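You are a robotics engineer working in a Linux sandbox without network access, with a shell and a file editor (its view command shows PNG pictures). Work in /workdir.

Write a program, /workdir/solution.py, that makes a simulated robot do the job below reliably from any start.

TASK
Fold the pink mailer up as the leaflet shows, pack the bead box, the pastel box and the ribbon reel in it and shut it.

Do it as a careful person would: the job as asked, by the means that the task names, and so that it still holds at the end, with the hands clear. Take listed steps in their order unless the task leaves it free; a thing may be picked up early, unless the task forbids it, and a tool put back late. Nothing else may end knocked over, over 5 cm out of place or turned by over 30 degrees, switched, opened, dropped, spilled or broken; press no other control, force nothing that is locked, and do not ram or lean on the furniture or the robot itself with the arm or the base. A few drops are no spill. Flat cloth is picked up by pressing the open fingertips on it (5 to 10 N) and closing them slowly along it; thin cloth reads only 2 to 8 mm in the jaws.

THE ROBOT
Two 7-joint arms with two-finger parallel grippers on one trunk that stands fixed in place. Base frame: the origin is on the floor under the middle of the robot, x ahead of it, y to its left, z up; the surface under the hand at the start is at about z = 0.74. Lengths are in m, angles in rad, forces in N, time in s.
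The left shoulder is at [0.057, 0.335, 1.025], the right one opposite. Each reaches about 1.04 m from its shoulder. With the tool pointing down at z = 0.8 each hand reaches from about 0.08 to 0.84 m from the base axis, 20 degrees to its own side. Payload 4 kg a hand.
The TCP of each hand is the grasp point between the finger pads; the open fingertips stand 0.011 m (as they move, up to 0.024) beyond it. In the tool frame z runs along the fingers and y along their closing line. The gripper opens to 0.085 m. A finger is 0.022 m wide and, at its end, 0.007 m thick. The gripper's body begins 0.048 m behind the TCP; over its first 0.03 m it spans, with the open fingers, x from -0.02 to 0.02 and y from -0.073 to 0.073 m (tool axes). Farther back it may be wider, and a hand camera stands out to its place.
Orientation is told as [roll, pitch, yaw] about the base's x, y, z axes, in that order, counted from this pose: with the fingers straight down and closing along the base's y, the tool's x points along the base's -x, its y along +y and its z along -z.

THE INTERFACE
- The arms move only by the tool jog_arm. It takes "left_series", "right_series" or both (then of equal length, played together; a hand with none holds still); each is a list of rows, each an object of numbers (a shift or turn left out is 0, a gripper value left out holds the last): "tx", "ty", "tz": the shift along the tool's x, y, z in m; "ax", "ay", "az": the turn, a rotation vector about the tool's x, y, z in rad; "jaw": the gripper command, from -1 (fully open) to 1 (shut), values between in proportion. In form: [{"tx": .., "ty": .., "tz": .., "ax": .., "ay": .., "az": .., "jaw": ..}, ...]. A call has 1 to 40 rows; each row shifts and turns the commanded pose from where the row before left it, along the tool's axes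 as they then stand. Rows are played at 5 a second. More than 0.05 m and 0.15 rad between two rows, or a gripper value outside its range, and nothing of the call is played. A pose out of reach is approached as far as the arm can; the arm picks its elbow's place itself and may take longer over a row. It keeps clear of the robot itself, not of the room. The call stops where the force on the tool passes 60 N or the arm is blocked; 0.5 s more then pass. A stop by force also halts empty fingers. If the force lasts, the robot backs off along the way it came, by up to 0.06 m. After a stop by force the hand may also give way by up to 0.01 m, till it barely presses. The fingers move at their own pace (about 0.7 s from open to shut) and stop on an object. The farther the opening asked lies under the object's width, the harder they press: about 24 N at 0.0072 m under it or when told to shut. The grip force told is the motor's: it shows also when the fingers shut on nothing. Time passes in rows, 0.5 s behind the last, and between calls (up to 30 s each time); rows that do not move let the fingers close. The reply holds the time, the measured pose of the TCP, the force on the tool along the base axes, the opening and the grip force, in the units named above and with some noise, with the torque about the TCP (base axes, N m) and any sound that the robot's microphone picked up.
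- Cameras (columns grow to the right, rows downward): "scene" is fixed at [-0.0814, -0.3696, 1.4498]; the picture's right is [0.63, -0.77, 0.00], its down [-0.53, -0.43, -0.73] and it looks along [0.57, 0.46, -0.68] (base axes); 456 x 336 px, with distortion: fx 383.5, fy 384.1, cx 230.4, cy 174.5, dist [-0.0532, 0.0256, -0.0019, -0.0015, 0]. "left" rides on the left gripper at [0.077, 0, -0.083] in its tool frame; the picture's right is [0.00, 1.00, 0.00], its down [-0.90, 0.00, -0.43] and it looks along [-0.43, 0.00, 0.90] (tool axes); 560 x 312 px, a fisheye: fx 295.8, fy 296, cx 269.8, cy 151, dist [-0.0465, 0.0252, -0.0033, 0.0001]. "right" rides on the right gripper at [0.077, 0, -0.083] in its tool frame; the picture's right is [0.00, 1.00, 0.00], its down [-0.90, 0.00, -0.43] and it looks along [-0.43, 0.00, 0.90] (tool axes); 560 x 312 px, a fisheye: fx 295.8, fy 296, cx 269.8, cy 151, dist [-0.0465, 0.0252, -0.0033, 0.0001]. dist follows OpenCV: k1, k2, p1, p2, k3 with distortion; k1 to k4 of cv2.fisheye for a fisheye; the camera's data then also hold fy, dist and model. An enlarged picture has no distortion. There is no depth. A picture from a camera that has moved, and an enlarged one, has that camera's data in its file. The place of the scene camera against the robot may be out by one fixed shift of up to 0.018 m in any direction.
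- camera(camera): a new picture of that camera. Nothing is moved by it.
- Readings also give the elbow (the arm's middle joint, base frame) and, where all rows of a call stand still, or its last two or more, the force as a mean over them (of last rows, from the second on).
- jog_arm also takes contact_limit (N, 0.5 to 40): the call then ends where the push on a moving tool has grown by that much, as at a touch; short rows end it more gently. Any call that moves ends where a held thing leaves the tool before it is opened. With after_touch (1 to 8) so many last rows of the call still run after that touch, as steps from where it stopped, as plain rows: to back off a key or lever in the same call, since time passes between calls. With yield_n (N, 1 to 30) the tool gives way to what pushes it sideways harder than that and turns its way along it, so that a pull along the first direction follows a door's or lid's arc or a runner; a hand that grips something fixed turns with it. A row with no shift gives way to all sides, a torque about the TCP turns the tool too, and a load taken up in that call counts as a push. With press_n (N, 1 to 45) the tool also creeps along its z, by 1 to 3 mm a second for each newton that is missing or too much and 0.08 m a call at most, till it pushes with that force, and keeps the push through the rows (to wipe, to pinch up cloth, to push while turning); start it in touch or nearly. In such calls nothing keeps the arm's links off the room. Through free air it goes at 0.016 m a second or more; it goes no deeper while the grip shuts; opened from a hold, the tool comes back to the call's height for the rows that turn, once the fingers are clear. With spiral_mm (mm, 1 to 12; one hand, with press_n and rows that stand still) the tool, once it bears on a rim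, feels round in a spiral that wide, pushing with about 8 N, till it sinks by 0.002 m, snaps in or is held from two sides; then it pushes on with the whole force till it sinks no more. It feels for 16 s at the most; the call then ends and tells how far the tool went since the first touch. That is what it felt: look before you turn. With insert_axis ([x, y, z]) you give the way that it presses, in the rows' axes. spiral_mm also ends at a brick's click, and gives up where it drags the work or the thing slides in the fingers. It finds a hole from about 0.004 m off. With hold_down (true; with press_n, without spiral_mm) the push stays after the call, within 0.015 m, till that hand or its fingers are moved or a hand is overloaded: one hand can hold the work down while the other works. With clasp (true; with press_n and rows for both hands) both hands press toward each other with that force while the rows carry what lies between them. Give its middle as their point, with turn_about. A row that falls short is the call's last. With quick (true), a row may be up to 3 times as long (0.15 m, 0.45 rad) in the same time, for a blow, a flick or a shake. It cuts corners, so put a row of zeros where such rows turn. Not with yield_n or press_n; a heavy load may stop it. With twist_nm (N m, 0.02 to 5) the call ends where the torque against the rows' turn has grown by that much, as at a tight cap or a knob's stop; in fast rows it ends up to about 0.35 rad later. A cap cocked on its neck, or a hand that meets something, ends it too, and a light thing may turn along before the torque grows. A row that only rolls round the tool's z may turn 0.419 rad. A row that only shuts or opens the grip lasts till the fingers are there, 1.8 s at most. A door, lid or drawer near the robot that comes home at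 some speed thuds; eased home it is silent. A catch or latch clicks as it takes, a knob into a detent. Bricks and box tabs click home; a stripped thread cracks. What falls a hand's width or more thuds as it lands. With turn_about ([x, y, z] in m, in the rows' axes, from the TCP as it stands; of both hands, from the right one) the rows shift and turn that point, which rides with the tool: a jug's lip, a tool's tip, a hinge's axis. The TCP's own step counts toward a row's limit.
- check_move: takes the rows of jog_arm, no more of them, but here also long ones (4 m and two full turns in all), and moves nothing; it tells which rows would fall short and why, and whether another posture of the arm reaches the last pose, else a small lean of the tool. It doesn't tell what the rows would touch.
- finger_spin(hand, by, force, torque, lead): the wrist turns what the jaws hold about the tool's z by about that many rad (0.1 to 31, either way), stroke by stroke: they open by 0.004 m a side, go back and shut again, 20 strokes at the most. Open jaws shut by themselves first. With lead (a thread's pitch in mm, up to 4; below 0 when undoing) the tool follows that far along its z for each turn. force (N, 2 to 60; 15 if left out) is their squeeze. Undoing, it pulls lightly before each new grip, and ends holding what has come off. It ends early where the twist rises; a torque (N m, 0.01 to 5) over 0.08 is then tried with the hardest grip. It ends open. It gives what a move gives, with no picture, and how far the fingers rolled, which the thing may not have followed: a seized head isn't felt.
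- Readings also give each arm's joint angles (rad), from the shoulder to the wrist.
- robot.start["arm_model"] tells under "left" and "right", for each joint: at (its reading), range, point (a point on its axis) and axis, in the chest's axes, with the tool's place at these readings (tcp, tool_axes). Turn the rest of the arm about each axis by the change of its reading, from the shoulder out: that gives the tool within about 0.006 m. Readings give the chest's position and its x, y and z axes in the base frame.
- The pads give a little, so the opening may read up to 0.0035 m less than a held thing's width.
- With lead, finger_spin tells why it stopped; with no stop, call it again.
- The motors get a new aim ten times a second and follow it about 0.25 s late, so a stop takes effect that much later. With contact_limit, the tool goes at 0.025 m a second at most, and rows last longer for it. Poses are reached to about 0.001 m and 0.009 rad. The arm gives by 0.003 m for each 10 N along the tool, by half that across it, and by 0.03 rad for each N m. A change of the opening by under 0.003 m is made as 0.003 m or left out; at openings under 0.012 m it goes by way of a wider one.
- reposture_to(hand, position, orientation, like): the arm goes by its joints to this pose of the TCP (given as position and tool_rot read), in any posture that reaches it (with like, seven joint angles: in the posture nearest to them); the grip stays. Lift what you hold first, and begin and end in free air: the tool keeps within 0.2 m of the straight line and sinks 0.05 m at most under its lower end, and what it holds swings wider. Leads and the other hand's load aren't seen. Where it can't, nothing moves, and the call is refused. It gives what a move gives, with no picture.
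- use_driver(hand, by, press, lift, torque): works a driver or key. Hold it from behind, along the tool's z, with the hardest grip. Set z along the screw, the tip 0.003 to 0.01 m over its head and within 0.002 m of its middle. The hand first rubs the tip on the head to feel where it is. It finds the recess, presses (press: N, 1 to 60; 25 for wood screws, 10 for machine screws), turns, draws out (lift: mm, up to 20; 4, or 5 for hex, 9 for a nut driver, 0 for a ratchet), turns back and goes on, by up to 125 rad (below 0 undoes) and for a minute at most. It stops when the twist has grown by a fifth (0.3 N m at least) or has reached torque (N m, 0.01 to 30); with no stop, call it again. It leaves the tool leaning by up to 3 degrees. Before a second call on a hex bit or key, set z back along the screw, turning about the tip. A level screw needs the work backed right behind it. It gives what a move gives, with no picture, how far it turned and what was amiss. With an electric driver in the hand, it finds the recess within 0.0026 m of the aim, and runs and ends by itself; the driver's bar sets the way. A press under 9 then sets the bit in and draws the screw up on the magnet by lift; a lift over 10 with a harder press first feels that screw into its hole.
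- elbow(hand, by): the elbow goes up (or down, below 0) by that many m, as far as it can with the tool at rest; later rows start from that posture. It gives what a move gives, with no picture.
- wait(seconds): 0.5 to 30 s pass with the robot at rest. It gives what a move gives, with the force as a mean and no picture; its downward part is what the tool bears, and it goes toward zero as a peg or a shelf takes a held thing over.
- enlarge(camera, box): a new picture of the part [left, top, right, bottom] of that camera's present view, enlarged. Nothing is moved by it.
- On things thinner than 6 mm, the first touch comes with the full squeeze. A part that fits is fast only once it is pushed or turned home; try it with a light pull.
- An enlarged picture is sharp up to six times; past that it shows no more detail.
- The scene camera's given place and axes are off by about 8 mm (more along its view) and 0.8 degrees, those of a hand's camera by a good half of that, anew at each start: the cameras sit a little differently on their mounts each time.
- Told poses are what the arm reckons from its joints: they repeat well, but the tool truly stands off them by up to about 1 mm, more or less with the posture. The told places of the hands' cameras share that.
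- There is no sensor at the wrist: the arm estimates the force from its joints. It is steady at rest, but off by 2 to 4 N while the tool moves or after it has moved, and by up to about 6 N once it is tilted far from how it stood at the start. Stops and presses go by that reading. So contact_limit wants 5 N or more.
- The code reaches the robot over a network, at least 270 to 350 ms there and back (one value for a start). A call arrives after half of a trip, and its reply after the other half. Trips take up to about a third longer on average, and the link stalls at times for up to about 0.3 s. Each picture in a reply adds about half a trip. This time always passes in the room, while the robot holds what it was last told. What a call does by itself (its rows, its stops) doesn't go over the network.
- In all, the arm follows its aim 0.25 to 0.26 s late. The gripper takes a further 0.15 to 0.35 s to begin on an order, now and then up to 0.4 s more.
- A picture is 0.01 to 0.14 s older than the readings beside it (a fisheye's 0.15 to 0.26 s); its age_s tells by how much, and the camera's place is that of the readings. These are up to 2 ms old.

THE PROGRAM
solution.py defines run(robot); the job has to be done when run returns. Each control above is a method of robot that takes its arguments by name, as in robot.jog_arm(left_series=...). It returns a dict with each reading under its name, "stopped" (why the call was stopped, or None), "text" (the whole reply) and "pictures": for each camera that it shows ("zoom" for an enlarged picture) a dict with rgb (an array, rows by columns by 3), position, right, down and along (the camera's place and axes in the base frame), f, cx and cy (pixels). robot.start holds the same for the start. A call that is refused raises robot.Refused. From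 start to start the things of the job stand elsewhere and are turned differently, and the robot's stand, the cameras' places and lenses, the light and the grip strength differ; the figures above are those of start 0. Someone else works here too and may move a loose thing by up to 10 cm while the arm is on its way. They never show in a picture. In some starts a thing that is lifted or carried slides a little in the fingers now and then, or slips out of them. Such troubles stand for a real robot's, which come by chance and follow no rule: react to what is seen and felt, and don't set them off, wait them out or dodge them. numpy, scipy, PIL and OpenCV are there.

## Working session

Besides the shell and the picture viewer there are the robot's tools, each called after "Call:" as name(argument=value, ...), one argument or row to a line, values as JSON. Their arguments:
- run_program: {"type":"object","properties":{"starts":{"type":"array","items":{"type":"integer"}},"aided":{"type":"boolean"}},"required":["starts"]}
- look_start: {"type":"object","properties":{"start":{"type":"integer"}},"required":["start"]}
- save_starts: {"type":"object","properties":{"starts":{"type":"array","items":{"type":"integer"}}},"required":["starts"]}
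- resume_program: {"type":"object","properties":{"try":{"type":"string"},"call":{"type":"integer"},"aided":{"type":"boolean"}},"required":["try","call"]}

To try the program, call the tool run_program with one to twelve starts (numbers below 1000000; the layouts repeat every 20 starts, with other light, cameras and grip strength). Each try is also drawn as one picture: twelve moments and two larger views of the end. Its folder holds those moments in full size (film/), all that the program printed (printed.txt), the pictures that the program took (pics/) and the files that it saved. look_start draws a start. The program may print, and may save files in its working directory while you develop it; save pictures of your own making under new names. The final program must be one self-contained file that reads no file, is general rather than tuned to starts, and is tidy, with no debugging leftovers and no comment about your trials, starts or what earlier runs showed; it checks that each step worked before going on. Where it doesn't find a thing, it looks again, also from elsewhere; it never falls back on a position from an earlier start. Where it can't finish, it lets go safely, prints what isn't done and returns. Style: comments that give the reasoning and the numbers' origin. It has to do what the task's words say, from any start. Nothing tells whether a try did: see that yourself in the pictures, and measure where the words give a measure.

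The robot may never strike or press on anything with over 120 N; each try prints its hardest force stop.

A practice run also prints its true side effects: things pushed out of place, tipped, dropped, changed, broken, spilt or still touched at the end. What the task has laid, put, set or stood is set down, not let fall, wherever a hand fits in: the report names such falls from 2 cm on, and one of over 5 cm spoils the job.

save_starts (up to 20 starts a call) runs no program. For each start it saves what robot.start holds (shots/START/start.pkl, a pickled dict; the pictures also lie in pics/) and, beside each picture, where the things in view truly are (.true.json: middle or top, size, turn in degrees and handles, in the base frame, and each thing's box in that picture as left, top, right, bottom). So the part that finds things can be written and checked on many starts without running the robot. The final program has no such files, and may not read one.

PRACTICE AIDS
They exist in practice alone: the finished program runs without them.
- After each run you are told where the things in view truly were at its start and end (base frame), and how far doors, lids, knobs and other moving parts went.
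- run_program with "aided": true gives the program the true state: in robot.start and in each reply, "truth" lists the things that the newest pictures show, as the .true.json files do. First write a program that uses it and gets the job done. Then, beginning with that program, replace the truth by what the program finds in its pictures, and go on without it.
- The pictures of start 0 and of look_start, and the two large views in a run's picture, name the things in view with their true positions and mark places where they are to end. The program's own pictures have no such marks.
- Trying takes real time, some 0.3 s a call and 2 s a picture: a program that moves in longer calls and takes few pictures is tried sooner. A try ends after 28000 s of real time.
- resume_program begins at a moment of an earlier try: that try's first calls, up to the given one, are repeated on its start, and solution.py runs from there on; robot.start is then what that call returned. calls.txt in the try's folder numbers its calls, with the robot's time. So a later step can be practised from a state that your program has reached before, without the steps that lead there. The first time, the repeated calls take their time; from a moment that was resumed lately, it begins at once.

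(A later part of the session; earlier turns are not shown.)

```bash
cd /workdir && cat src/b_see.py
```

```text
# ---------------------------------------------------------------------------------------------
# Seeing
#
# Things are found by fitting their known shape to the line where their colour gives way to the
# table's wood. A shape is a list of closed rings of points that together cover its body.
# ---------------------------------------------------------------------------------------------

# The border found between a bright colour and wood lies this many pixels outside the true edge.
BLEED = 0.9


def ring(corners, spacing=7):
    """A closed outline with points every few mm."""
    corners = np.asarray(corners, float)
    return np.vstack([np.linspace(a, b, int(np.linalg.norm(b - a) / spacing) + 1, endpoint=False)
                      for a, b in zip(corners, np.roll(corners, -1, axis=0))])


def at_height(points, z):
    return np.concatenate([points, np.full(points.shape[:-1] + (1,), float(z))], axis=-1)


PANEL_RINGS = [(name, at_height(ring(panel[3]), z)) for name, panel in PANELS.items() for z in (0, CARD)]


def mailer_shape(box):
    places = panel_places(box.folds)
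    turn, shift = yawed(box.yaw), vec(box.x, box.y, box.table)
    return [(points @ places[name][0].T + places[name][1]) @ turn.T + shift for name, points in PANEL_RINGS]


class Good:
    """A thing to pack: its colour and size, where it lies, and how it goes into the mailer."""

    def __init__(self, name, colour, length, width, berth, lean=0, tilt=0, round_=False):
        self.name, self.colour, self.length, self.width, self.round = name, colour, length, width, round_
        self.berth, self.lean, self.tilt = vec(*berth), lean, tilt
        self.height = 18
        self.radius = width / 2 if round_ else np.hypot(length, width) / 2
        self.place, self.yaw, self.packed = None, 0, False

    def shape(self, x, y, yaw, floor):
        """At yaw 0 the width lies along y, as a hand's closing line does."""
        if self.round:
            corners = [(cos(a), sin(a)) for a in range(0, 360, 10)]
        else:
            corners = [(1, 1), (-1, 1), (-1, -1), (1, -1)]
        outline = ring(np.array(corners) * (self.length / 2, self.width / 2), 4)
        return [at_height(outline, z) @ yawed(yaw).T + (x, y, floor) for z in np.linspace(0, self.height, 4)]

    def grip(self, place, floor, yaw, lean, gap):
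        """A pose with the pads on the good's sides, as low as leaning and tilting let the fingertips be."""
        ahead = vec(cos(yaw), sin(yaw))
        low = 2.5 + 11 * abs(sin(lean)) + 8 * abs(sin(self.tilt))
        return pose(*(place - 8 * np.tan(np.radians(lean)) * ahead), floor + low, yaw, lean * ahead, gap)

    def grips(self, floor, for_packing):
        """All ways to take it where it lies, or just those with which it can go into its berth."""
        step = 30 if self.round else 180 if for_packing else 90
        return [self.grip(self.place, floor, self.yaw + turn, lean, self.length if turn % 180 else self.width)
                for turn in range(-540, 541, step) for lean in ([self.lean] if for_packing else (0, -22, 22))]


def chroma(picture):
    """log(red/green), log(blue/green) and brightness; shade and exposure change the first two little."""
    rgb = cv2.GaussianBlur(np.asarray(picture["rgb"], np.float32), (0, 0), 0.7) + 6
    return np.log(rgb[..., 0] / rgb[..., 1]), np.log(rgb[..., 2] / rgb[..., 1]), rgb.mean(axis=2)


class Camera:
    """What is learnt about a hand camera: its shift and turn on the mount, and its colour cast."""

    def __init__(self):
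        self.mount = np.zeros(6)
        self.cast = 0.0

    def balance(self, pictures):
        """In white light the card's top shows 3 % more blue than green."""
        u, v, bright = np.concatenate([chroma(p) for p in pictures], axis=1)
        pink = (bright > 70) & (u > 0.12) & (np.abs(v) < 0.7 * u)
        if pink.sum() > 2000:
            self.cast = float(np.median(v[pink])) - 0.03


class View:
    """A picture of a hand camera, taken with shut fingers, and its colours.

    In the plane of the two log ratios wood lies toward -62 degrees and the card toward 0, its
    walls down to -20, since the table lights them.
    """

    def __init__(self, picture, camera):
        self.picture, self.mount = picture, camera.mount
        self.eye = 1000 * np.asarray(picture["position"], float)
        self.axes = np.array([picture["right"], picture["down"], picture["along"]], float)
        u, v, self.bright = chroma(picture)
        u, v = u + 0.25 * camera.cast, v - camera.cast
        hue, strength = np.degrees(np.arctan2(v, u)), np.hypot(u, v)
        rows, columns = np.indices(hue.shape)
        aside, down = np.abs(columns - picture["cx"]) / picture["f"], (rows - picture["cy"]) / picture["f"]
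        self.free = down < np.interp(aside, (0.13, 0.16, 0.3, 0.62), (0.07, 0.2, 0.27, 0.52))
        lit = self.free & (self.bright > 30)
        glare = self.bright > 220
        self.wood = lit & (hue < -36) & (hue > np.where(glare, -100, -82)) & (strength > np.where(glare, 0.08, 0.14))
        self.colour = {"pink": lit & (hue >= -36) & (hue < 75) & (u > np.where(glare, 0.01, 0.13)) & (v < 0.2) & (u < 0.75),
                       "red": lit & (np.abs(hue) < 30) & (u > 0.5),
                       "green": lit & (hue < -105) & (hue > -160) & (strength > 0.3),
                       "blue": lit & (hue > 95) & (hue < 160) & (strength > 0.2)}
        self.bodies, self.ratios = {"pink": self.colour["pink"]}, (u, v)
        # For each colour a measure that passes through zero on the way from it to wood.
        pinkness = u * sin(36) + v * cos(36)
        self.border = {"pink": pinkness, "red": pinkness, "green": 0.01 - u, "blue": v - u + 0.12}

    def pixels(self, points):
        """The fisheye's projection, with the camera's place on its mount corrected."""
        p = self.picture
        local = ((points - self.eye) @ self.axes.T - self.mount[:3]) @ turned(self.mount[3:], 1)
        off = np.hypot(local[..., 0], local[..., 1]) + 1e-9
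        angle = np.minimum(np.arctan2(off, local[..., 2]), 1.3)
        radius = angle * (1 + sum(k * angle ** (2 * i + 2) for i, k in enumerate(p["dist"])))
        return local[..., :2] * (radius / off)[..., None] * (p["f"], p["fy"]) + (p["cx"], p["cy"])

    @staticmethod
    def sample(image, pixels, outside=0.0):
        return ndimage.map_coordinates(image.astype(np.float32), [pixels[..., 1], pixels[..., 0]], order=1, cval=outside)

    def silhouette(self, shape):
        mask = np.zeros(self.wood.shape, np.uint8)
        for points in shape:
            cv2.fillPoly(mask, [np.round(self.pixels(points) * 16).astype(np.int32)], 1, shift=4)
        return mask.astype(bool)

    def without(self, shape):
        """The same view, blind to what a shape covers."""
        view, shown = copy.copy(self), ~ndimage.binary_dilation(self.silhouette(shape), iterations=4)
        view.free, view.wood = self.free & shown, self.wood & shown
        view.colour, view.bodies = {name: mask & shown for name, mask in self.colour.items()}, {}
        return view

    def body(self, colour):
        """The goods are convex; they have dark sides, and labels as pale as wood in a coloured frame."""
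        if colour not in self.bodies:
            patches = ndimage.binary_closing(self.colour[colour], iterations=4).astype(np.uint8)
            for outline in cv2.findContours(patches, cv2.RETR_EXTERNAL, cv2.CHAIN_APPROX_SIMPLE)[0]:
                cv2.fillConvexPoly(patches, cv2.convexHull(outline), 1)
            other = self.free & ~self.wood & (~self.colour["pink"] | (colour == "red"))
            self.bodies[colour] = (patches > 0) | other
        return self.bodies[colour]

    def bare(self):
        """The table's wood, without the labels that look like it."""
        return self.wood & ~self.body("green") & ~self.body("blue")

    def agreement(self, shape, colour):
        """The pixels under a shape that belong to a thing of this colour, less those of bare wood."""
        covered, body = self.silhouette(shape), self.body(colour)
        return int(body[covered].sum()) - int((self.wood & ~body)[covered].sum())

    def match(self, shape, body, border, reach):
        """Pairs the points on a shape's silhouette with the nearest border between body and wood."""
        covered = self.silhouette(shape)
        rings = [self.pixels(points) for points in shape]
        at = np.vstack(rings)
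        along = np.vstack([np.roll(r, -1, axis=0) - np.roll(r, 1, axis=0) for r in rings])
        out = along[:, ::-1] * (1, -1) / (np.linalg.norm(along, axis=1, keepdims=True) + 1e-9)
        out[self.sample(covered, at + 2 * out) > 0.5] *= -1

        def across(image, steps, outside=0.0):
            return self.sample(image, at[:, None] + out[:, None] * steps[..., None], outside)

        exposed = across(covered, vec(1.5, 3, 6), 1.0).max(axis=1) < 0.5
        steps = np.arange(-reach, reach + 0.1, 0.5)
        profile = across(border, steps)
        inner, outer = profile[:, :-1], profile[:, 1:]
        crossing = steps[:-1] + 0.5 * inner / np.maximum(inner - outer, 1e-9)
        true = (inner > 0) & (outer <= 0) & (across(body, steps[:-1] - 3) > 0.5) & (across(self.wood, steps[:-1] + 4) > 0.5)
        nearest = np.argmin(np.where(true, np.abs(crossing), np.inf), axis=1)
        found = np.flatnonzero(exposed & true.any(axis=1))
        return found, out[found], at[found] + out[found] * (crossing[found, nearest[found], None] - BLEED)


def fit_outline(views, colour, shape_of, guess, spread, reaches=(14, 7, 3)):
    """Adjusts a shape's parameters to the pictures. Returns them and how many points came to fit."""
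    values, spread = np.array(guess, float), np.asarray(spread, float)
    for reach in reaches:
        shape = shape_of(values)
        pairs = [v.match(shape, v.body(colour), v.border[colour], reach) for v in views]

        def misfit(values):
            points = np.vstack(shape_of(values))
            return np.concatenate([((v.pixels(points[found]) - border) * out).sum(axis=1)
                                   for v, (found, out, border) in zip(views, pairs)])

        def cost(values):
            # Stray pairs count less and less; neighbouring points do not err independently.
            off, scale = misfit(values), reach / 4
            return np.r_[np.sign(off) * scale * np.sqrt(np.log1p((off / scale) ** 2)) / 1.5, (values - guess) / spread]

        values = optimize.least_squares(cost, values, x_scale=spread, max_nfev=8).x
    return values, int((np.abs(misfit(values)) < 1.5).sum())


def track_mailer(views, box, bench, doubts=()):
    """Fits the partly folded mailer. Returns it, and the share of its silhouette that is amiss.

    Doubts are other angles that some creases may have; one is believed if it fits clearly better.
    """
    names = [name for name in PANELS if name != "floor"]
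    bare = [v.bare() for v in views]
    # The leaflet's drawings of the mailer are pink too.
    card = [v.colour["pink"] & ~v.colour["red"] & ~v.silhouette(bench.leaflet_shape(box.table)) for v in views]

    def mailer_of(values):
        mailer = Mailer(*values[:3], box.table)
        mailer.folds = dict(zip(names, values[3:]))
        return mailer

    def fitted(place, doubt):
        folds = vec(*[{**box.folds, **doubt}.get(name, 0) for name in names])
        # A crease that is untouched or locked is known well; a free one has sprung back more or less.
        free = (folds != 0) & (folds != 90)
        values, _ = fit_outline(views, "pink", lambda v: mailer_shape(mailer_of(v)), np.r_[place, folds],
                                np.r_[15, 15, 5, np.where(free, 8, 1)])
        shape, amiss, area = mailer_shape(mailer_of(values)), 0, 1
        for view, wood, pink in zip(views, bare, card):
            covered = view.silhouette(shape)
            depth = ndimage.distance_transform_edt(covered) - ndimage.distance_transform_edt(~covered)
            stray = pink & (depth < -2) & (depth > -40)
            amiss, area = amiss + (wood & (depth > 2)).sum() + stray.sum(), area + (covered & view.free).sum()
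        values[3:] = np.where(free, values[3:], folds)
        return amiss / area + 0.002 * bool(doubt), mailer_of(values)

    def best_at(place):
        return min((fitted(place, doubt) for doubt in ({}, *doubts)), key=lambda result: result[0])

    misfit, seen = best_at((box.x, box.y, box.yaw))
    for name in ("back", "lid"):
        # Ten degrees in a crease under the lid take its far end out of the fit's reach.
        if misfit > 0.02 and seen.folds[name] not in (0, 90):
            others = [fitted((seen.x, seen.y, seen.yaw), {**seen.folds, name: seen.folds[name] + a}) for a in (-10, 10)]
            misfit, seen = min((misfit, seen), *others, key=lambda result: result[0])
    if misfit > 0.04:
        # It may have been moved: try places and turns all around for where the card is on pink.
        unmoved = Mailer(0, 0, 0, box.table)
        unmoved.folds = box.folds
        points = np.vstack([(r[::5] + r.mean(axis=0) / 4) * 0.8 for r in mailer_shape(unmoved)[::2]])
        shifts = np.stack(np.meshgrid(*[np.arange(-130, 131, 10)] * 2, [0]), -1).reshape(-1, 1, 3) + (box.x, box.y, 0)
        best = (-np.inf,)
        for yaw in box.yaw + np.arange(-60, 61, 5):
            score = sum(v.sample(1.0 * v.colour["pink"] - v.wood, v.pixels(points @ yawed(yaw).T + shifts)) for v in views).mean(axis=1)
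            best = max(best, (score.max(), *shifts[score.argmax(), 0, :2], yaw))
        misfit, seen = min((misfit, seen), best_at(best[1:]), key=lambda result: result[0])
    return seen, misfit


def vacated(view, box, hand):
    """The share of the mailer's expected silhouette that is bare table, where a hand doesn't hide it."""
    circle = np.array([(cos(a), sin(a), 0) for a in range(0, 360, 30)])
    balls = [middle + 1.4 * radius * circle @ view.axes for middle, radius in zip(*hand_balls(hand))]
    view = view.without(balls)
    covered = ndimage.binary_erosion(view.silhouette(mailer_shape(box)), iterations=4) & view.free
    return view.bare()[covered].sum() / max(covered.sum(), 1)


def lies_inside(good, view, box):
    """Whether a good shows on the mailer's floor.

    The pink walls tint all in there, so colours are told against the floor's own. A good then
    has 650 square mm or more of its colour, and the others' labels have less than 60 of it.
    """
    floor = np.stack(np.meshgrid(np.arange(-54, 55, 2), np.arange(-78, 79, 2), [CARD + good.height]), -1)
    u, v = (view.sample(ratio, view.pixels(box.point(floor))) for ratio in view.ratios)
    u, v = u - np.median(u), v - np.median(v)
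    coloured = {"red": u > 0.3, "green": (u < -0.35) & (v < -0.2), "blue": (u < -0.25) & (v > 0.1)}
    return 4 * coloured[good.colour].sum() > 300


class TableMap:
    """The table top as several views show it, in squares of 4 mm."""

    CELL = 4.0

    def __init__(self, views, table):
        self.views, self.table = views, table
        self.points = np.stack(np.meshgrid(np.arange(80, 960, self.CELL), np.arange(-680, 680, self.CELL), indexing="ij"), -1)

    def share(self, image_of, z=0):
        """The mean of an image over the views that see each square, at a height above the table."""
        total = seen = 0
        for view in self.views:
            pixels = view.pixels(at_height(self.points, self.table + z))
            weight = view.sample(view.free, pixels)
            total, seen = total + weight * view.sample(image_of(view), pixels), seen + weight
        return total / np.maximum(seen, 0.5)

    def cells(self, points):
        return (np.asarray(points)[..., :2] - self.points[0, 0]) / self.CELL

    def look_up(self, grid, points):
        return View.sample(grid, self.cells(points)[..., ::-1])

    def find_blank(self):
        """Place and turn of the flat blank where it covers most pink and least else."""
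        evidence = self.share(lambda v: 2.0 * v.colour["pink"] - 1).astype(np.float32)
        best = (-np.inf,)
        for yaw in range(-180, 180, 4):
            stamp = np.zeros((151, 151), np.float32)
            for points in mailer_shape(Mailer(0, 0, yaw, 0))[::2]:
                cv2.fillPoly(stamp, [np.round(points[:, 1::-1] / self.CELL + 75).astype(np.int32)], 1)
            score = cv2.filter2D(evidence, -1, stamp / stamp.sum(), borderType=cv2.BORDER_CONSTANT)
            best = max(best, (score.max(), *self.points.reshape(-1, 2)[score.argmax()], yaw))
        return best

    def find_bench(self):
        """Finds the table's near and right edges and the leaflet's foot as steps in the map."""
        # The floor is wood too, but less than half as bright.
        wood = self.share(lambda v: v.wood & (v.bright > 0.45 * np.percentile(v.bright[v.wood], 80)) if v.wood.any() else v.wood)
        top = np.minimum(wood + self.share(lambda v: v.colour["pink"]), 1)
        xs, ys = self.points[:, 0, 0], self.points[0, :, 1]

        def squared(grid, yaw):
            return self.look_up(grid, self.points @ yawed(yaw)[:2, :2].T)

        def rise(profile, at, allowed, cells):
            step = ndimage.correlate1d(profile, np.r_[-np.ones(cells), np.ones(cells)] / cells, axis=0, mode="nearest")
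            step = np.where(allowed, step, -1)
            index = np.unravel_index(step.argmax(), step.shape)
            return step.max(), at[index[0]] - self.CELL / 2, index

        ahead = (ys > -300) & (ys < 400)
        _, near, yaw = max((*rise(squared(top, a)[:, ahead].mean(axis=1), xs, (xs > 110) & (xs < 460), 3)[:2], a)
                           for a in np.arange(-10, 10.1, 0.5))
        along = (xs > near + 100) & (xs < near + 450)
        right = rise(squared(top, yaw)[along].mean(axis=0), ys, ys < -150, 15)[1]
        # The leaflet is 420 mm wide. It leans away, so in the map nothing of it lies before its foot.
        strips = ndimage.uniform_filter1d(squared(wood, yaw), int(420 / self.CELL), axis=1)
        allowed = (xs > near + 380)[:, None] & (xs < near + 580)[:, None] & (np.abs(ys) < 300)
        _, foot, index = rise(-strips, xs, allowed, 5)
        return Bench(yaw, near, right, foot, ys[index[1]])

    def find_colour(self, colour, allowed, z=15):
        """The middle of the strongest patch of a colour, 60 mm across, and the share of it there."""
        share = self.share(lambda v: v.colour[colour], z) * allowed
        patches = ndimage.uniform_filter(share, 15)
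        peak = self.points.reshape(-1, 2)[patches.argmax()]
        weight = share * (np.linalg.norm(self.points - peak, axis=-1) < 55) + 1e-12
        return np.average(self.points.reshape(-1, 2), axis=0, weights=weight.ravel()), patches.max()


class Bench:
    """The free part of the table, in axes turned to its edges."""

    def __init__(self, yaw, near, right, foot, leaflet):
        self.yaw, self.near, self.right, self.foot, self.leaflet = yaw, near, right, foot, leaflet

    def squared(self, points):
        return np.moveaxis(np.asarray(points)[..., :2] @ yawed(self.yaw)[:2, :2], -1, 0)

    def inside(self, points):
        """How far points lie inside the table's edges. Its left part, past y = 520, is used by others."""
        x, y = self.squared(points)
        return np.minimum.reduce([x - self.near, y - self.right, 520 - y, self.foot + 130 - x])

    def from_leaflet(self, points, height=0):
        """The leaflet leans back by 36 degrees."""
        x, y = self.squared(points)
        return np.maximum((self.foot - x) * cos(36) + height * sin(36), np.abs(y - self.leaflet) - 210)

    def leaflet_shape(self, table):
        """It is 300 mm high; 30 mm are added to each side, as its place is known only roughly."""
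        corners = [(self.foot + up * sin(36), self.leaflet + y, table + up * cos(36))
                   for up, y in ((0, -240), (0, 240), (300, 240), (300, -240))]
        return [ring(corners, 30) @ yawed(self.yaw).T]


def find_good(good, chart, allowed):
    """Updates where a good lies on the table; tells whether it was seen."""
    place, share = chart.find_colour(good.colour, allowed)
    if share < 0.02:
        return False
    around = ring(vec(*place, chart.table) + 45 * np.array([(1, 0, 0), (0, 1, 0), (-1, 0, 0), (0, -1, 0)]))
    view = max(chart.views, key=lambda v: v.sample(v.free, v.pixels(around)).mean() - np.linalg.norm(v.eye - around[0]) / 3000)

    def shape_of(values):
        return good.shape(*values, chart.table)

    # The label may be off the middle, so place and turn are first tried out over the whole patch.
    guess = vec(*place, 0)
    for step, turns in ((10, range(0, 180, 20)), (4, (-7, 0, 7))):
        guess = max((guess + (step * i, step * k, a) for i in (-1, 0, 1) for k in (-1, 0, 1) for a in ([0] if good.round else turns)),
                    key=lambda values: view.agreement(shape_of(values), good.colour))
    values, _ = fit_outline([view], good.colour, shape_of, guess, (6, 6, 10), (6, 3))
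    covered = view.silhouette(shape_of(values))
    area = max(covered.sum(), 50)
    # Even with its label a good is a sixth or more of its own colour; the rim of a green mat is not.
    if view.agreement(shape_of(values), good.colour) < 0.5 * area or view.colour[good.colour][covered].sum() < 0.1 * area:
        return False
    good.place, good.yaw = values[:2], 0 if good.round else values[2]
    return True
```

```bash
cd /workdir && cat src/c_fold.py
```

```text
# ---------------------------------------------------------------------------------------------
# The moves
#
# Poses are in the mailer's frame and written for its left side: "own" is the hand of the side
# being worked on, "other" the opposite one.
# ---------------------------------------------------------------------------------------------

REST = pose(-30, 215, 170, 45, (0, 10))
WATCH = pose(-10, -150, 260, 0, (0, -20))
BEFORE = pose(-90, -25, 250)
PINCH = pose(-WALL_X, -30, 42, -90, (0, -25))
STEADY = with_point((0, -7, 0), (-33, -88, RIM + 8), 0, (0, -38))


def lid_face(name, along, opening, tuck=0, y=0):
    """A point on the outside of lid or tuck flap, measured from the crease between them."""
    return outer_face(name, TUCK_X + along, y, {"back": 90, "lid": 90 - opening, "tuck": tuck})


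class Folding:
    def __init__(self, robot):
        self.arms = Arms(robot)
        self.box = None
        self.side = 1
        self.clicks = {h: 0 for h in HANDS}
        self.pressed = False

    def hand(self, role):
        own = "left" if self.side == 1 else "right"
        return own if role == "own" else OTHER[own]

    def ways(self, roles):
        return {self.hand(r): [self.box.base(p, self.side) for p in way] for r, way in roles.items()}

    def aim(self, role):
        return self.box.local(self.arms.aim[self.hand(role)], self.side)

    def at(self, role):
        return self.box.local(self.arms.at[self.hand(role)], self.side)

    def go(self, step=40, **roles):
        """A move that ends in free air."""
        self.arms.travel(self.ways(roles), step)

    def work(self, step=20, **roles):
        """A move that ends against the card."""
        stopped = self.arms.play(self.ways(roles), step)
        if stopped:
            raise Trouble("a move was stopped: " + stopped)

    def touch(self, role, depth=25):
        """Lowers a hand till it touches; returns its height there."""
        if not self.arms.feel(self.hand(role), self.box.base(shifted(self.aim(role), z=-depth), self.side)):
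            raise Trouble("nothing was felt under the hand")
        return self.at(role)[2]

    def hold(self, role, newtons):
        self.touch(role)
        self.arms.press(self.hand(role), newtons)

    def let_go(self, role, rise=30):
        self.go(**{role: [shifted(self.aim(role), z=rise)]})

    def slide_blank(self, stops):
        """Slides the flat blank with a fingertip in each of two opposite inside corners."""
        box = self.box
        middle = (box.yaw + stops[-1][2]) / 2
        sx, sy = cage_corner(middle)
        grips = {}
        for role, s in (("own", 1), ("other", -1)):
            quarter = round((30 * s - middle) / 90)
            half = (7, 11) if quarter % 2 else (11, 7)
            grips[role] = lambda out, z, s=s, q=quarter, h=half: pose(
                s * sx * (60 + h[0] + out), s * sy * (144 + h[1] + out), z, 90 * q)
        self.go(**{r: [g(12, 120), g(12, 24)] for r, g in grips.items()})
        height = {r: self.touch(r, 36) - 0.5 for r in grips}
        if max(height.values()) > 1.5:
            raise Trouble("a finger came down on something")
        self.work(step=3, **{r: [g(12, height[r]), g(0.6, height[r])] for r, g in grips.items()})
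        way = [Mailer(*stop, box.table) for stop in stops]
        self.arms.play({self.hand(r): [m.base(g(0.6, height[r])) for m in way] for r, g in grips.items()}, step=5)
        box.x, box.y, box.yaw = stops[-1]
        self.go(**{r: [g(4, height[r] + 1), g(4, 30), g(4, 150)] for r, g in grips.items()})

    def front_wall(self):
        y, width = 30, LID_X - WALL_X

        def edge(x, z, tilt=0):
            return with_point((-11, 0, 0), (x, y, z), 0, (-tilt, 0))

        def lift(bite, step):
            reach = width - bite
            return [edge(-WALL_X - reach * cos(a), table + reach * sin(a), 0.3 * a) for a in range(0, 41, step)]

        def push(a):
            point, normal = outer_face("front", -WALL_X - 45, y, {"front": a})
            return touching(point, normal, 0, ramp(a, (50, 110, 170), ((-12, 5), (-14, 15), (-18, 15))))

        def braced():
            return (idle - self.arms.force[self.hand("own")]) @ yawed(self.box.yaw)[:, 0]

        holder = pose(42, y, CARD + 14, -130, (25.3, -21.2))
        above = pose(60, -100, 150, -90)
        self.go(own=[edge(-LID_X - 20, 150), edge(-LID_X - 7, 40), edge(-LID_X - 7, 9)],
                other=[above, shifted(holder, z=60), holder])
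        idle = self.arms.force[self.hand("own")]
        self.hold("other", 28)
        held, place = self.at("other"), copy.copy(self.box)
        table = self.touch("own")
        if table > 2 or held[2] < table + 2:
            raise Trouble("the blank is not where it was seen")
        creased = self.box.folds.get("front", 0) > 8
        for attempt in range(5):
            bite = 8
            self.work(step=4, own=[edge(-LID_X + bite, table - 0.5)])
            if not creased:
                bite += np.clip(0.8 * (15 + attempt - braced()), -2, 5)
                self.work(step=4, own=[edge(-LID_X + bite, table - 0.5)])
                self.note("bite %.1f braced %.1f" % (bite, braced()))
            self.work(step=8, own=lift(bite, 8 if creased else 4))
            self.note("lift braced %.1f" % braced())
            if creased and braced() < 9:
                break
            creased = creased or braced() > 7
            self.box.x, self.box.y, _ = place.point((self.at("other") - held)[:3])
            self.go(own=[edge(-LID_X - 12, 35, 6), edge(-LID_X - 12, 12), edge(-LID_X - 7, table + 0.3)])
        else:
            raise Trouble("the front wall's edge slips off the finger")
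        self.work(own=[push(a) for a in (55, 75, 95, 115, 130, 141)])
        self.arms.wait(9)
        self.go(own=[push(a) for a in (120, 100, 80, 65)] + [shifted(push(65), x=-5, z=90)])
        self.go(other=[shifted(self.aim("other"), z=60), above])
        self.box.folds["front"] = 81

    def pinch_front(self, grip=PINCH, **also):
        """The other hand takes the front wall beside the thumb notch."""
        lean = RIM / 2 * cos(self.box.folds["front"])
        near = shifted(grip, x=-lean)
        self.go(other=[BEFORE, shifted(near, x=-10, z=90, gap=45), shifted(near, z=45, gap=45), shifted(near, gap=45)], **also)
        self.work(other=[near] * 3 + [grip])
        self.arms.holding[self.hand("other")] = 1.2
        self.arms.check_grips()

    def carry(self, x, y):
        """Slides the mailer to another place by its front wall."""
        self.pinch_front()
        self.box.x, self.box.y, self.box.yaw = x, y, 0
        self.work(other=[PINCH])
        self.unpinch()

    def unpinch(self):
        self.arms.holding.pop(self.hand("other"), None)
        opened = shifted(self.aim("other"), x=-4, gap=40)
        self.go(other=[shifted(opened, x=4)] * 3 + [opened, shifted(opened, z=45), shifted(opened, x=-15, z=85)])

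    def back_wall(self):
        def behind(a):
            point, normal = outer_face("tuck", 252, 57, {"back": a})
            lean = ramp(a, (15, 50, 90, 150), ((0, 70), (10, 68), (18, 58), (5, 35)))
            return touching(point, normal, 25, lean)

        def on(r, y, a, lean):
            return touching(*outer_face("back", WALL_X + r, y, {"back": a}), 25, lean)

        def down(a):
            return on(40 / cos(180 - a), 0, a, (12, 8))

        aside = pose(30, 200, 180, 25, (0, 30))
        start = self.box.folds.get("back", 0) - 12
        if start < 10:
            under = pose(248, 57, 48, 25, (0, 70))
            grip = pose(*PINCH[:4])
            rolled = shifted(swung(grip, vec(0, 0, 0), (1, 0, 0), 25), y=-15, z=125)
            self.pinch_front(grip, own=[aside])
            self.go(own=[shifted(under, y=110, z=80), shifted(under, y=100)])
            self.work(other=[shifted(grip, z=30), rolled])
            self.note("lifted")
            self.work(own=[under])
            self.work(other=[shifted(grip, z=60), shifted(grip, z=1)])
            self.note("lowered")
            self.unpinch()
        else:
            self.go(own=[aside, shifted(behind(start), y=130), behind(start)], other=[BEFORE])
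        holder = pose(-15, -45, 32, 0, (-5, -35))
        self.go(other=[shifted(holder, z=70), holder])
        self.work(step=6, other=[shifted(holder, z=-18)])
        self.hold("other", 20)
        self.work(own=[behind(a) for a in range(25, 101, 15) if a > start], step=30)
        self.note("100")
        self.go(own=[behind(a) for a in range(85, 39, -15)])
        holder = pose(-5, -145, CARD + 16, 0, (0, -35))
        self.let_go("other")
        self.go(other=[holder])
        self.hold("other", 20)
        self.work(own=[behind(a) for a in range(55, 131, 15)] + [on(170, 35, 130, (14, 20)), down(132)], step=30)
        self.work(own=[down(152)], step=4)
        for _ in range(3):
            short = self.at("own")[2] - down(152)[2]
            self.work(own=[shifted(self.aim("own"), z=-np.clip(short, -3, 4))], step=3)
            self.arms.wait(1.5)
        self.note(f"short {short:.1f}")
        self.go(own=[down(132), on(60, 10, 126, (12, 10)), on(170, 35, 124, (14, 20))] + [behind(a) for a in (120, 105, 90, 80)]
                + [shifted(behind(80), y=130), pose(90, 230, 150, 25, (10, 35))])
        self.let_go("other", 110)
        self.box.folds.update({"back": 88, "left back ear": -16, "right back ear": -16})

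    def ears(self):
        def push(wall, a):
            name = "left %s ear" % wall
            x = (WALL_X + 16) * (1 if wall == "back" else -1)
            point, normal = outer_face(name, x, EAR_Y + 42, {wall: 90, name: a})
            leans = {"back": ((25, 44), (0, 48), (-15, 35), (-20, 15)), "front": ((-8, 0), (-8, 15), (0, 30), (8, 25))}
            return touching(point, normal, 0, ramp(a, (0, 45, 90, 160), leans[wall]))

        self.pinch_front()
        for wall in ("back", "front"):
            first = push(wall, -18 if wall == "front" else -48)
            if wall == "back":
                self.go(own=[shifted(first, x=-20, y=90, z=70), shifted(first, y=45, z=8), first])
            else:
                self.go(own=[pose(-20, 140, 90, 0, (0, 15)), shifted(first, z=70), first])
            self.work(own=[push(wall, a) for a in range(-15, 166, 20)], step=12)
            self.go(own=[push(wall, a) for a in (140, 120, 100, 75)] + [shifted(push(wall, 75), y=35, z=40)])
            self.box.folds["%s %s ear" % (self.hand("own"), wall)] = 80
        self.note("ears")
        self.unpinch()

    def right_back_wall(self):
        def behind(a):
            return touching(*outer_face("left wing", LID_X + 60, 112, {"back": a}), 10, (18, 62))

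        self.go(own=[pose(-10, 190, 120, 10, (10, 55)), shifted(behind(68), y=60), behind(68)])
        self.work(own=[behind(85), behind(94)], step=6)
        self.go(own=[behind(88), behind(82), shifted(behind(82), y=70)], step=8)
        self.note("upright")

    def side_wall(self):
        x = -8

        def face(outer, over, reach=40):
            folds = {"left outer": outer, "left top": min(over, 90), "left inner": max(over - 90, 0)}
            return outer_face("left inner", x, INNER_Y + reach, folds)

        def astride(over, lean, slack, reach=40):
            point = face(90, over, reach)[0]
            gap = (OUTER_Y + 2 + slack - point[1]) / cos(lean)
            return with_point((0, -gap / 2, 0), point, 0, (0, lean), gap)

        def astride_shut(z, gap):
            return pose(x, 90, z, gap=gap)

        grip = swung(PINCH, vec(-WALL_X, 0, 0), (0, -1, 0), 3)
        own = self.hand("own")
        self.pinch_front()
        if self.box.folds["back"] != 90:
            self.right_back_wall()
        self.arms.heard = ""
        if self.box.folds.get(own + " inner", 0) < 25:
            under = pose(x, 192, 27, 15, (0, 56))
            self.go(own=[shifted(under, y=55, z=60), shifted(under, y=55)])
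            self.work(other=[swung(grip, vec(0, -OUTER_Y, 0), (1, 0, 0), 15)])
            self.work(own=[under])
            self.work(other=[grip])
            self.note("under")
            if self.arms.force[self.hand("other")][2] > 12:
                raise Slipped("the front wall has turned in the fingers")
            self.work(own=[touching(*face(a, 0), 15 - a / 6, (0, ramp(a, (30, 60, 90), (56, 52, 40)))) for a in range(30, 91, 10)], step=15)
            self.work(own=[touching(*face(90, a), 0, (0, 40 - a / 4)) for a in (10, 20, 30, 40)], step=8)
            self.work(own=[astride(55, 26, 8)] * 3 + [astride(a, 22, s) for a, s in ((65, 10), (75, 9), (85, 6), (95, 2))], step=6)
        else:
            def behind_wall(y, z, lean, gap):
                return with_point((0, gap / 2, 0), (x, y, z), 0, (0, lean), gap)

            self.go(own=[behind_wall(170, 90, 50, 80), behind_wall(160, 34, 50, 80)])
            self.work(other=[grip], own=[behind_wall(125, 38, 45, 75), behind_wall(105, 42, 32, 65), astride(95, 22, 2)], step=8)
        self.note("95")
        for a in range(105, 176, 10):
            reach = ramp(a, (95, 145, 175), (40, 48, 32))
            self.work(own=[astride(a, ramp(a, (95, 165), (20, 2)), 0.5, reach)] * 2, step=3)
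        self.work(own=[astride_shut(z, 0) for z in (33, 34, 35, 36, 37)], step=3)
        self.note("shut gap %.1f" % self.at("own")[6])
        if self.at("own")[6] < 2.4 * CARD:
            raise Trouble("the two walls are not both between the fingers")
        self.work(own=[astride_shut(28, 0)], step=2)
        self.work(own=[astride_shut(19, 0)], step=2)
        self.work(own=[astride_shut(18, 13)] * 3 + [astride_shut(12, 13)], step=2)
        self.go(own=[astride_shut(12, 30)] * 3 + [astride_shut(80, 30)] + [astride_shut(77, 0)] * 3)
        self.note("eased")
        self.arms.feel(self.hand("own"), self.box.base(astride_shut(55, 0), self.side), 15)
        self.note("pressed")
        self.let_go("own", 60)
        self.clicks[own] += self.arms.heard.count("click")
        self.box.folds.update({own + " " + part: 90 for part in ("outer", "top", "inner")})
        if self.clicks[own] >= 2:
            self.box.folds.update({"front": 90, "back": 90, own + " front ear": 90, own + " back ear": 90})
        self.unpinch()

    def take(self, good, grip):
        """Grips a good and lifts it just over the others. The pose is in the base frame."""
        hand, width = self.hand("own"), grip[6]
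        wide = min(width + 24, 85)
        opened = withdrawn(grip, tip_length(width) - tip_length(wide), wide)
        self.arms.travel({hand: [shifted(opened, z=45)] * 2 + [shifted(opened, z=22)]})
        if self.arms.feel(hand, opened, 8):
            raise Trouble("a finger came down on something")
        self.arms.play({hand: [shifted(grip, gap=width - 9)] * 3})
        self.note("gripped %.1f" % self.arms.at[hand][6])
        if abs(self.arms.at[hand][6] - width) > 4.5:
            raise Trouble("the %s is not square between the fingers" % good.name)
        self.arms.holding[hand] = width - 6
        good.place = None
        self.arms.travel({hand: [shifted(grip, z=32, gap=width - 9)]})

    def set_down(self, down, play):
        """Lowers a held good till it touches, and lets go of it. The pose is in the base frame."""
        hand = self.hand("own")
        if not self.arms.feel(hand, shifted(down, z=-7)):
            raise Trouble("nothing was felt under what was to be set down")
        self.note("set down %.1f" % (self.arms.at[hand][2] - down[2]))
        del self.arms.holding[hand]
        loose = shifted(self.arms.at[hand], z=1.5, gap=down[6] + 9 + 2 * play)
        self.arms.travel({hand: [loose] * 3 + [withdrawn(loose, 28)]})

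    def round_the_lid(self, hand, p):
        """The way from a pose (base frame) to beside the box, clear of its walls and of the lid's wings."""
        ahead, side = p[0] - self.box.x, SIDE[hand]
        out = (280 if ahead > -20 else 180) - (p[1] - self.box.y) * side
        return [shifted(p, y=max(out, 0) * side), shifted(p, x=-20 - ahead, y=out * side)]

    def in_berth(self, good):
        """The pose in which a held good stands on the floor, in the frame of the side being worked on."""
        level = good.grip(good.berth, CARD, 0, good.lean, good.width - 9)
        down = swung(level, vec(*good.berth, CARD), (1, 0, 0), good.tilt)
        return mirrored(shifted(down, z=good.width / 2 * abs(sin(good.tilt))), self.side)

    def way_in(self, good):
        down, hand = self.in_berth(good), self.hand("own")

        def carried(x, y, z):
            return pose(x, y, z, 0, (good.lean, 0), down[6])

        way = [self.box.local(p, self.side) for p in self.round_the_lid(hand, self.arms.aim[hand])]
        return way + [carried(*way[-1][:2], 42), carried(-15, 170, 42), carried(-15, 150, 95), carried(0, 70, 95),
                      shifted(down, x=-8, z=80), shifted(down, x=-2, z=42)]

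    def put_in(self, good):
        self.set_down(self.box.base(self.in_berth(good), self.side), 4)
        self.go(own=[shifted(self.aim("own"), x=-15, z=75), pose(-40, 60, 170)])

    def tuck(self):
        crease = vec(WALL_X, 0, CARD / 2 + TUCK_X - WALL_X)

        def rolled(a):
            return swung(pose(WALL_X, 55, crease[2] + 25, 270, (0, 82)), crease, (0, -1, 0), a)

        wide = shifted(rolled(0), x=8, gap=70)
        self.go(own=[pose(20, 220, 220, 270, (0, 45), 70), shifted(wide, y=90), wide])
        self.work(own=[shifted(wide, gap=0)] * 4 + [rolled(0)])
        self.note("tuck gripped %.1f" % self.at("own")[6])
        self.work(own=[rolled(a) for a in range(10, 111, 10)])
        self.work(own=[rolled(a) for a in range(100, 54, -15)])
        opened = shifted(rolled(55), gap=40)
        self.go(own=[opened] * 3 + [shifted(opened, y=130)])
        self.box.folds["tuck"] = 55

    def wing(self):
        def push(a):
            point, normal = outer_face("left wing", LID_X + 40, WING_Y + 35, {"back": 90, "left wing": a})
            return touching(point, normal, 10, ramp(a, (0, 45, 90, 165), ((18, 62), (0, 62), (-15, 60), (-24, 56))))

        first = push(-35)
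        self.go(own=[pose(30, 230, 170, 10, (0, 55)), shifted(first, y=50, z=10), first])
        self.work(own=[push(a) for a in range(-15, 166, 20)] + [push(177)], step=12)
        self.arms.wait(6)
        self.note("wing in")
        self.go(own=[push(a) for a in (145, 125, 105, 80)] + [shifted(push(80), y=60, z=20)])
        self.box.folds[self.hand("own") + " wing"] = 92

    def lower_lid(self):
        """Tells whether the wings went in between the walls."""
        def push(opening):
            return touching(*lid_face("lid", -25, opening, y=-40), 10, ramp(opening, (35, 90), ((15, 35), (30, 48))))

        self.go(other=[BEFORE, shifted(STEADY, x=-20, y=-50, z=60), shifted(STEADY, y=-10, z=15), STEADY],
                own=[pose(70, 200, 200, 10, (20, 40)), shifted(push(102), x=15, y=170), shifted(push(102), x=15), push(102)])
        self.hold("other", 16)
        way = self.ways({"own": [push(a) for a in range(90, 35, -9)]})
        caught = self.arms.play(way, step=12, contact_limit=14) and self.box.folds.get("lid", 0) < 20
        self.note("lid 36 caught %s" % bool(caught))
        if caught:
            self.go(own=[push(102), shifted(push(102), x=15, y=170), pose(30, 230, 200, 10, (10, 40))])
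            self.let_go("other", 60)
            return False
        self.go(own=[push(50), push(62), push(72), shifted(push(72), x=10, y=40, z=55)])
        return True

    def tuck_in(self):
        gap = 62

        def vee(opening, tuck):
            front = lid_face("tuck", 28, opening, tuck)[0]
            along = optimize.brentq(lambda s: np.linalg.norm(lid_face("lid", -s, opening)[0] - front) - gap, 0, 110)
            rear = lid_face("lid", -along, opening)[0]
            return pose(*(front + rear) / 2, 90, (np.degrees(np.arctan2(front[2] - rear[2], rear[0] - front[0])), 0), gap)

        def last(opening):
            return with_point((0, -42.5, 0), lid_face("lid", -gap - 2, opening)[0], 90, (6, 0), 85)

        self.go(own=[pose(0, 45, 195, 90, (22, 0), gap)])
        backstop = touching(vec(WALL_X + CARD / 2 + 0.5, -2, 48), vec(1, 0, 0), 0, (26, -58))
        beside = [shifted(backstop, x=-10, y=-145, z=35), shifted(backstop, x=12, y=-115, z=10), shifted(backstop, x=8)]
        self.go(other=[shifted(STEADY, z=3), withdrawn(STEADY, 70)] + beside + [backstop])
        self.work(own=[vee(a, t) for a, t in ((54, 64), (46, 80), (40, 98), (35, 115))], step=10)
        self.note("vee 35")
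        self.work(own=[vee(a, 115) for a in (29, 23, 18)], step=5)
        self.note("vee 18")
        self.work(own=[last(9)] * 3, step=5)
        self.note("last 9")
        self.work(own=[last(a) for a in (4, 0, -3)], step=5)
        self.note("down")
        self.arms.wait(4)
        self.let_go("own", 70)
        self.go(other=beside[::-1] + [shifted(beside[0], y=-30, z=60)])
        self.box.folds.update({"lid": 87, "tuck": 90, "left wing": 90, "right wing": 90})

    def press_lid(self):
        self.go(other=[pose(-36, 0, RIM + 60), pose(-36, 0, RIM + 25)])
        self.arms.feel(self.hand("other"), self.box.base(pose(-36, 0, RIM - 3.5), self.side), 15)
        self.arms.wait(2)
        self.note("lid pressed %.1f" % self.at("other")[2])
        home = self.at("other")[2] < RIM + 2
        self.let_go("other", 60)
        if not home:
            raise Trouble("the lid does not go down")
        self.pressed = True
```

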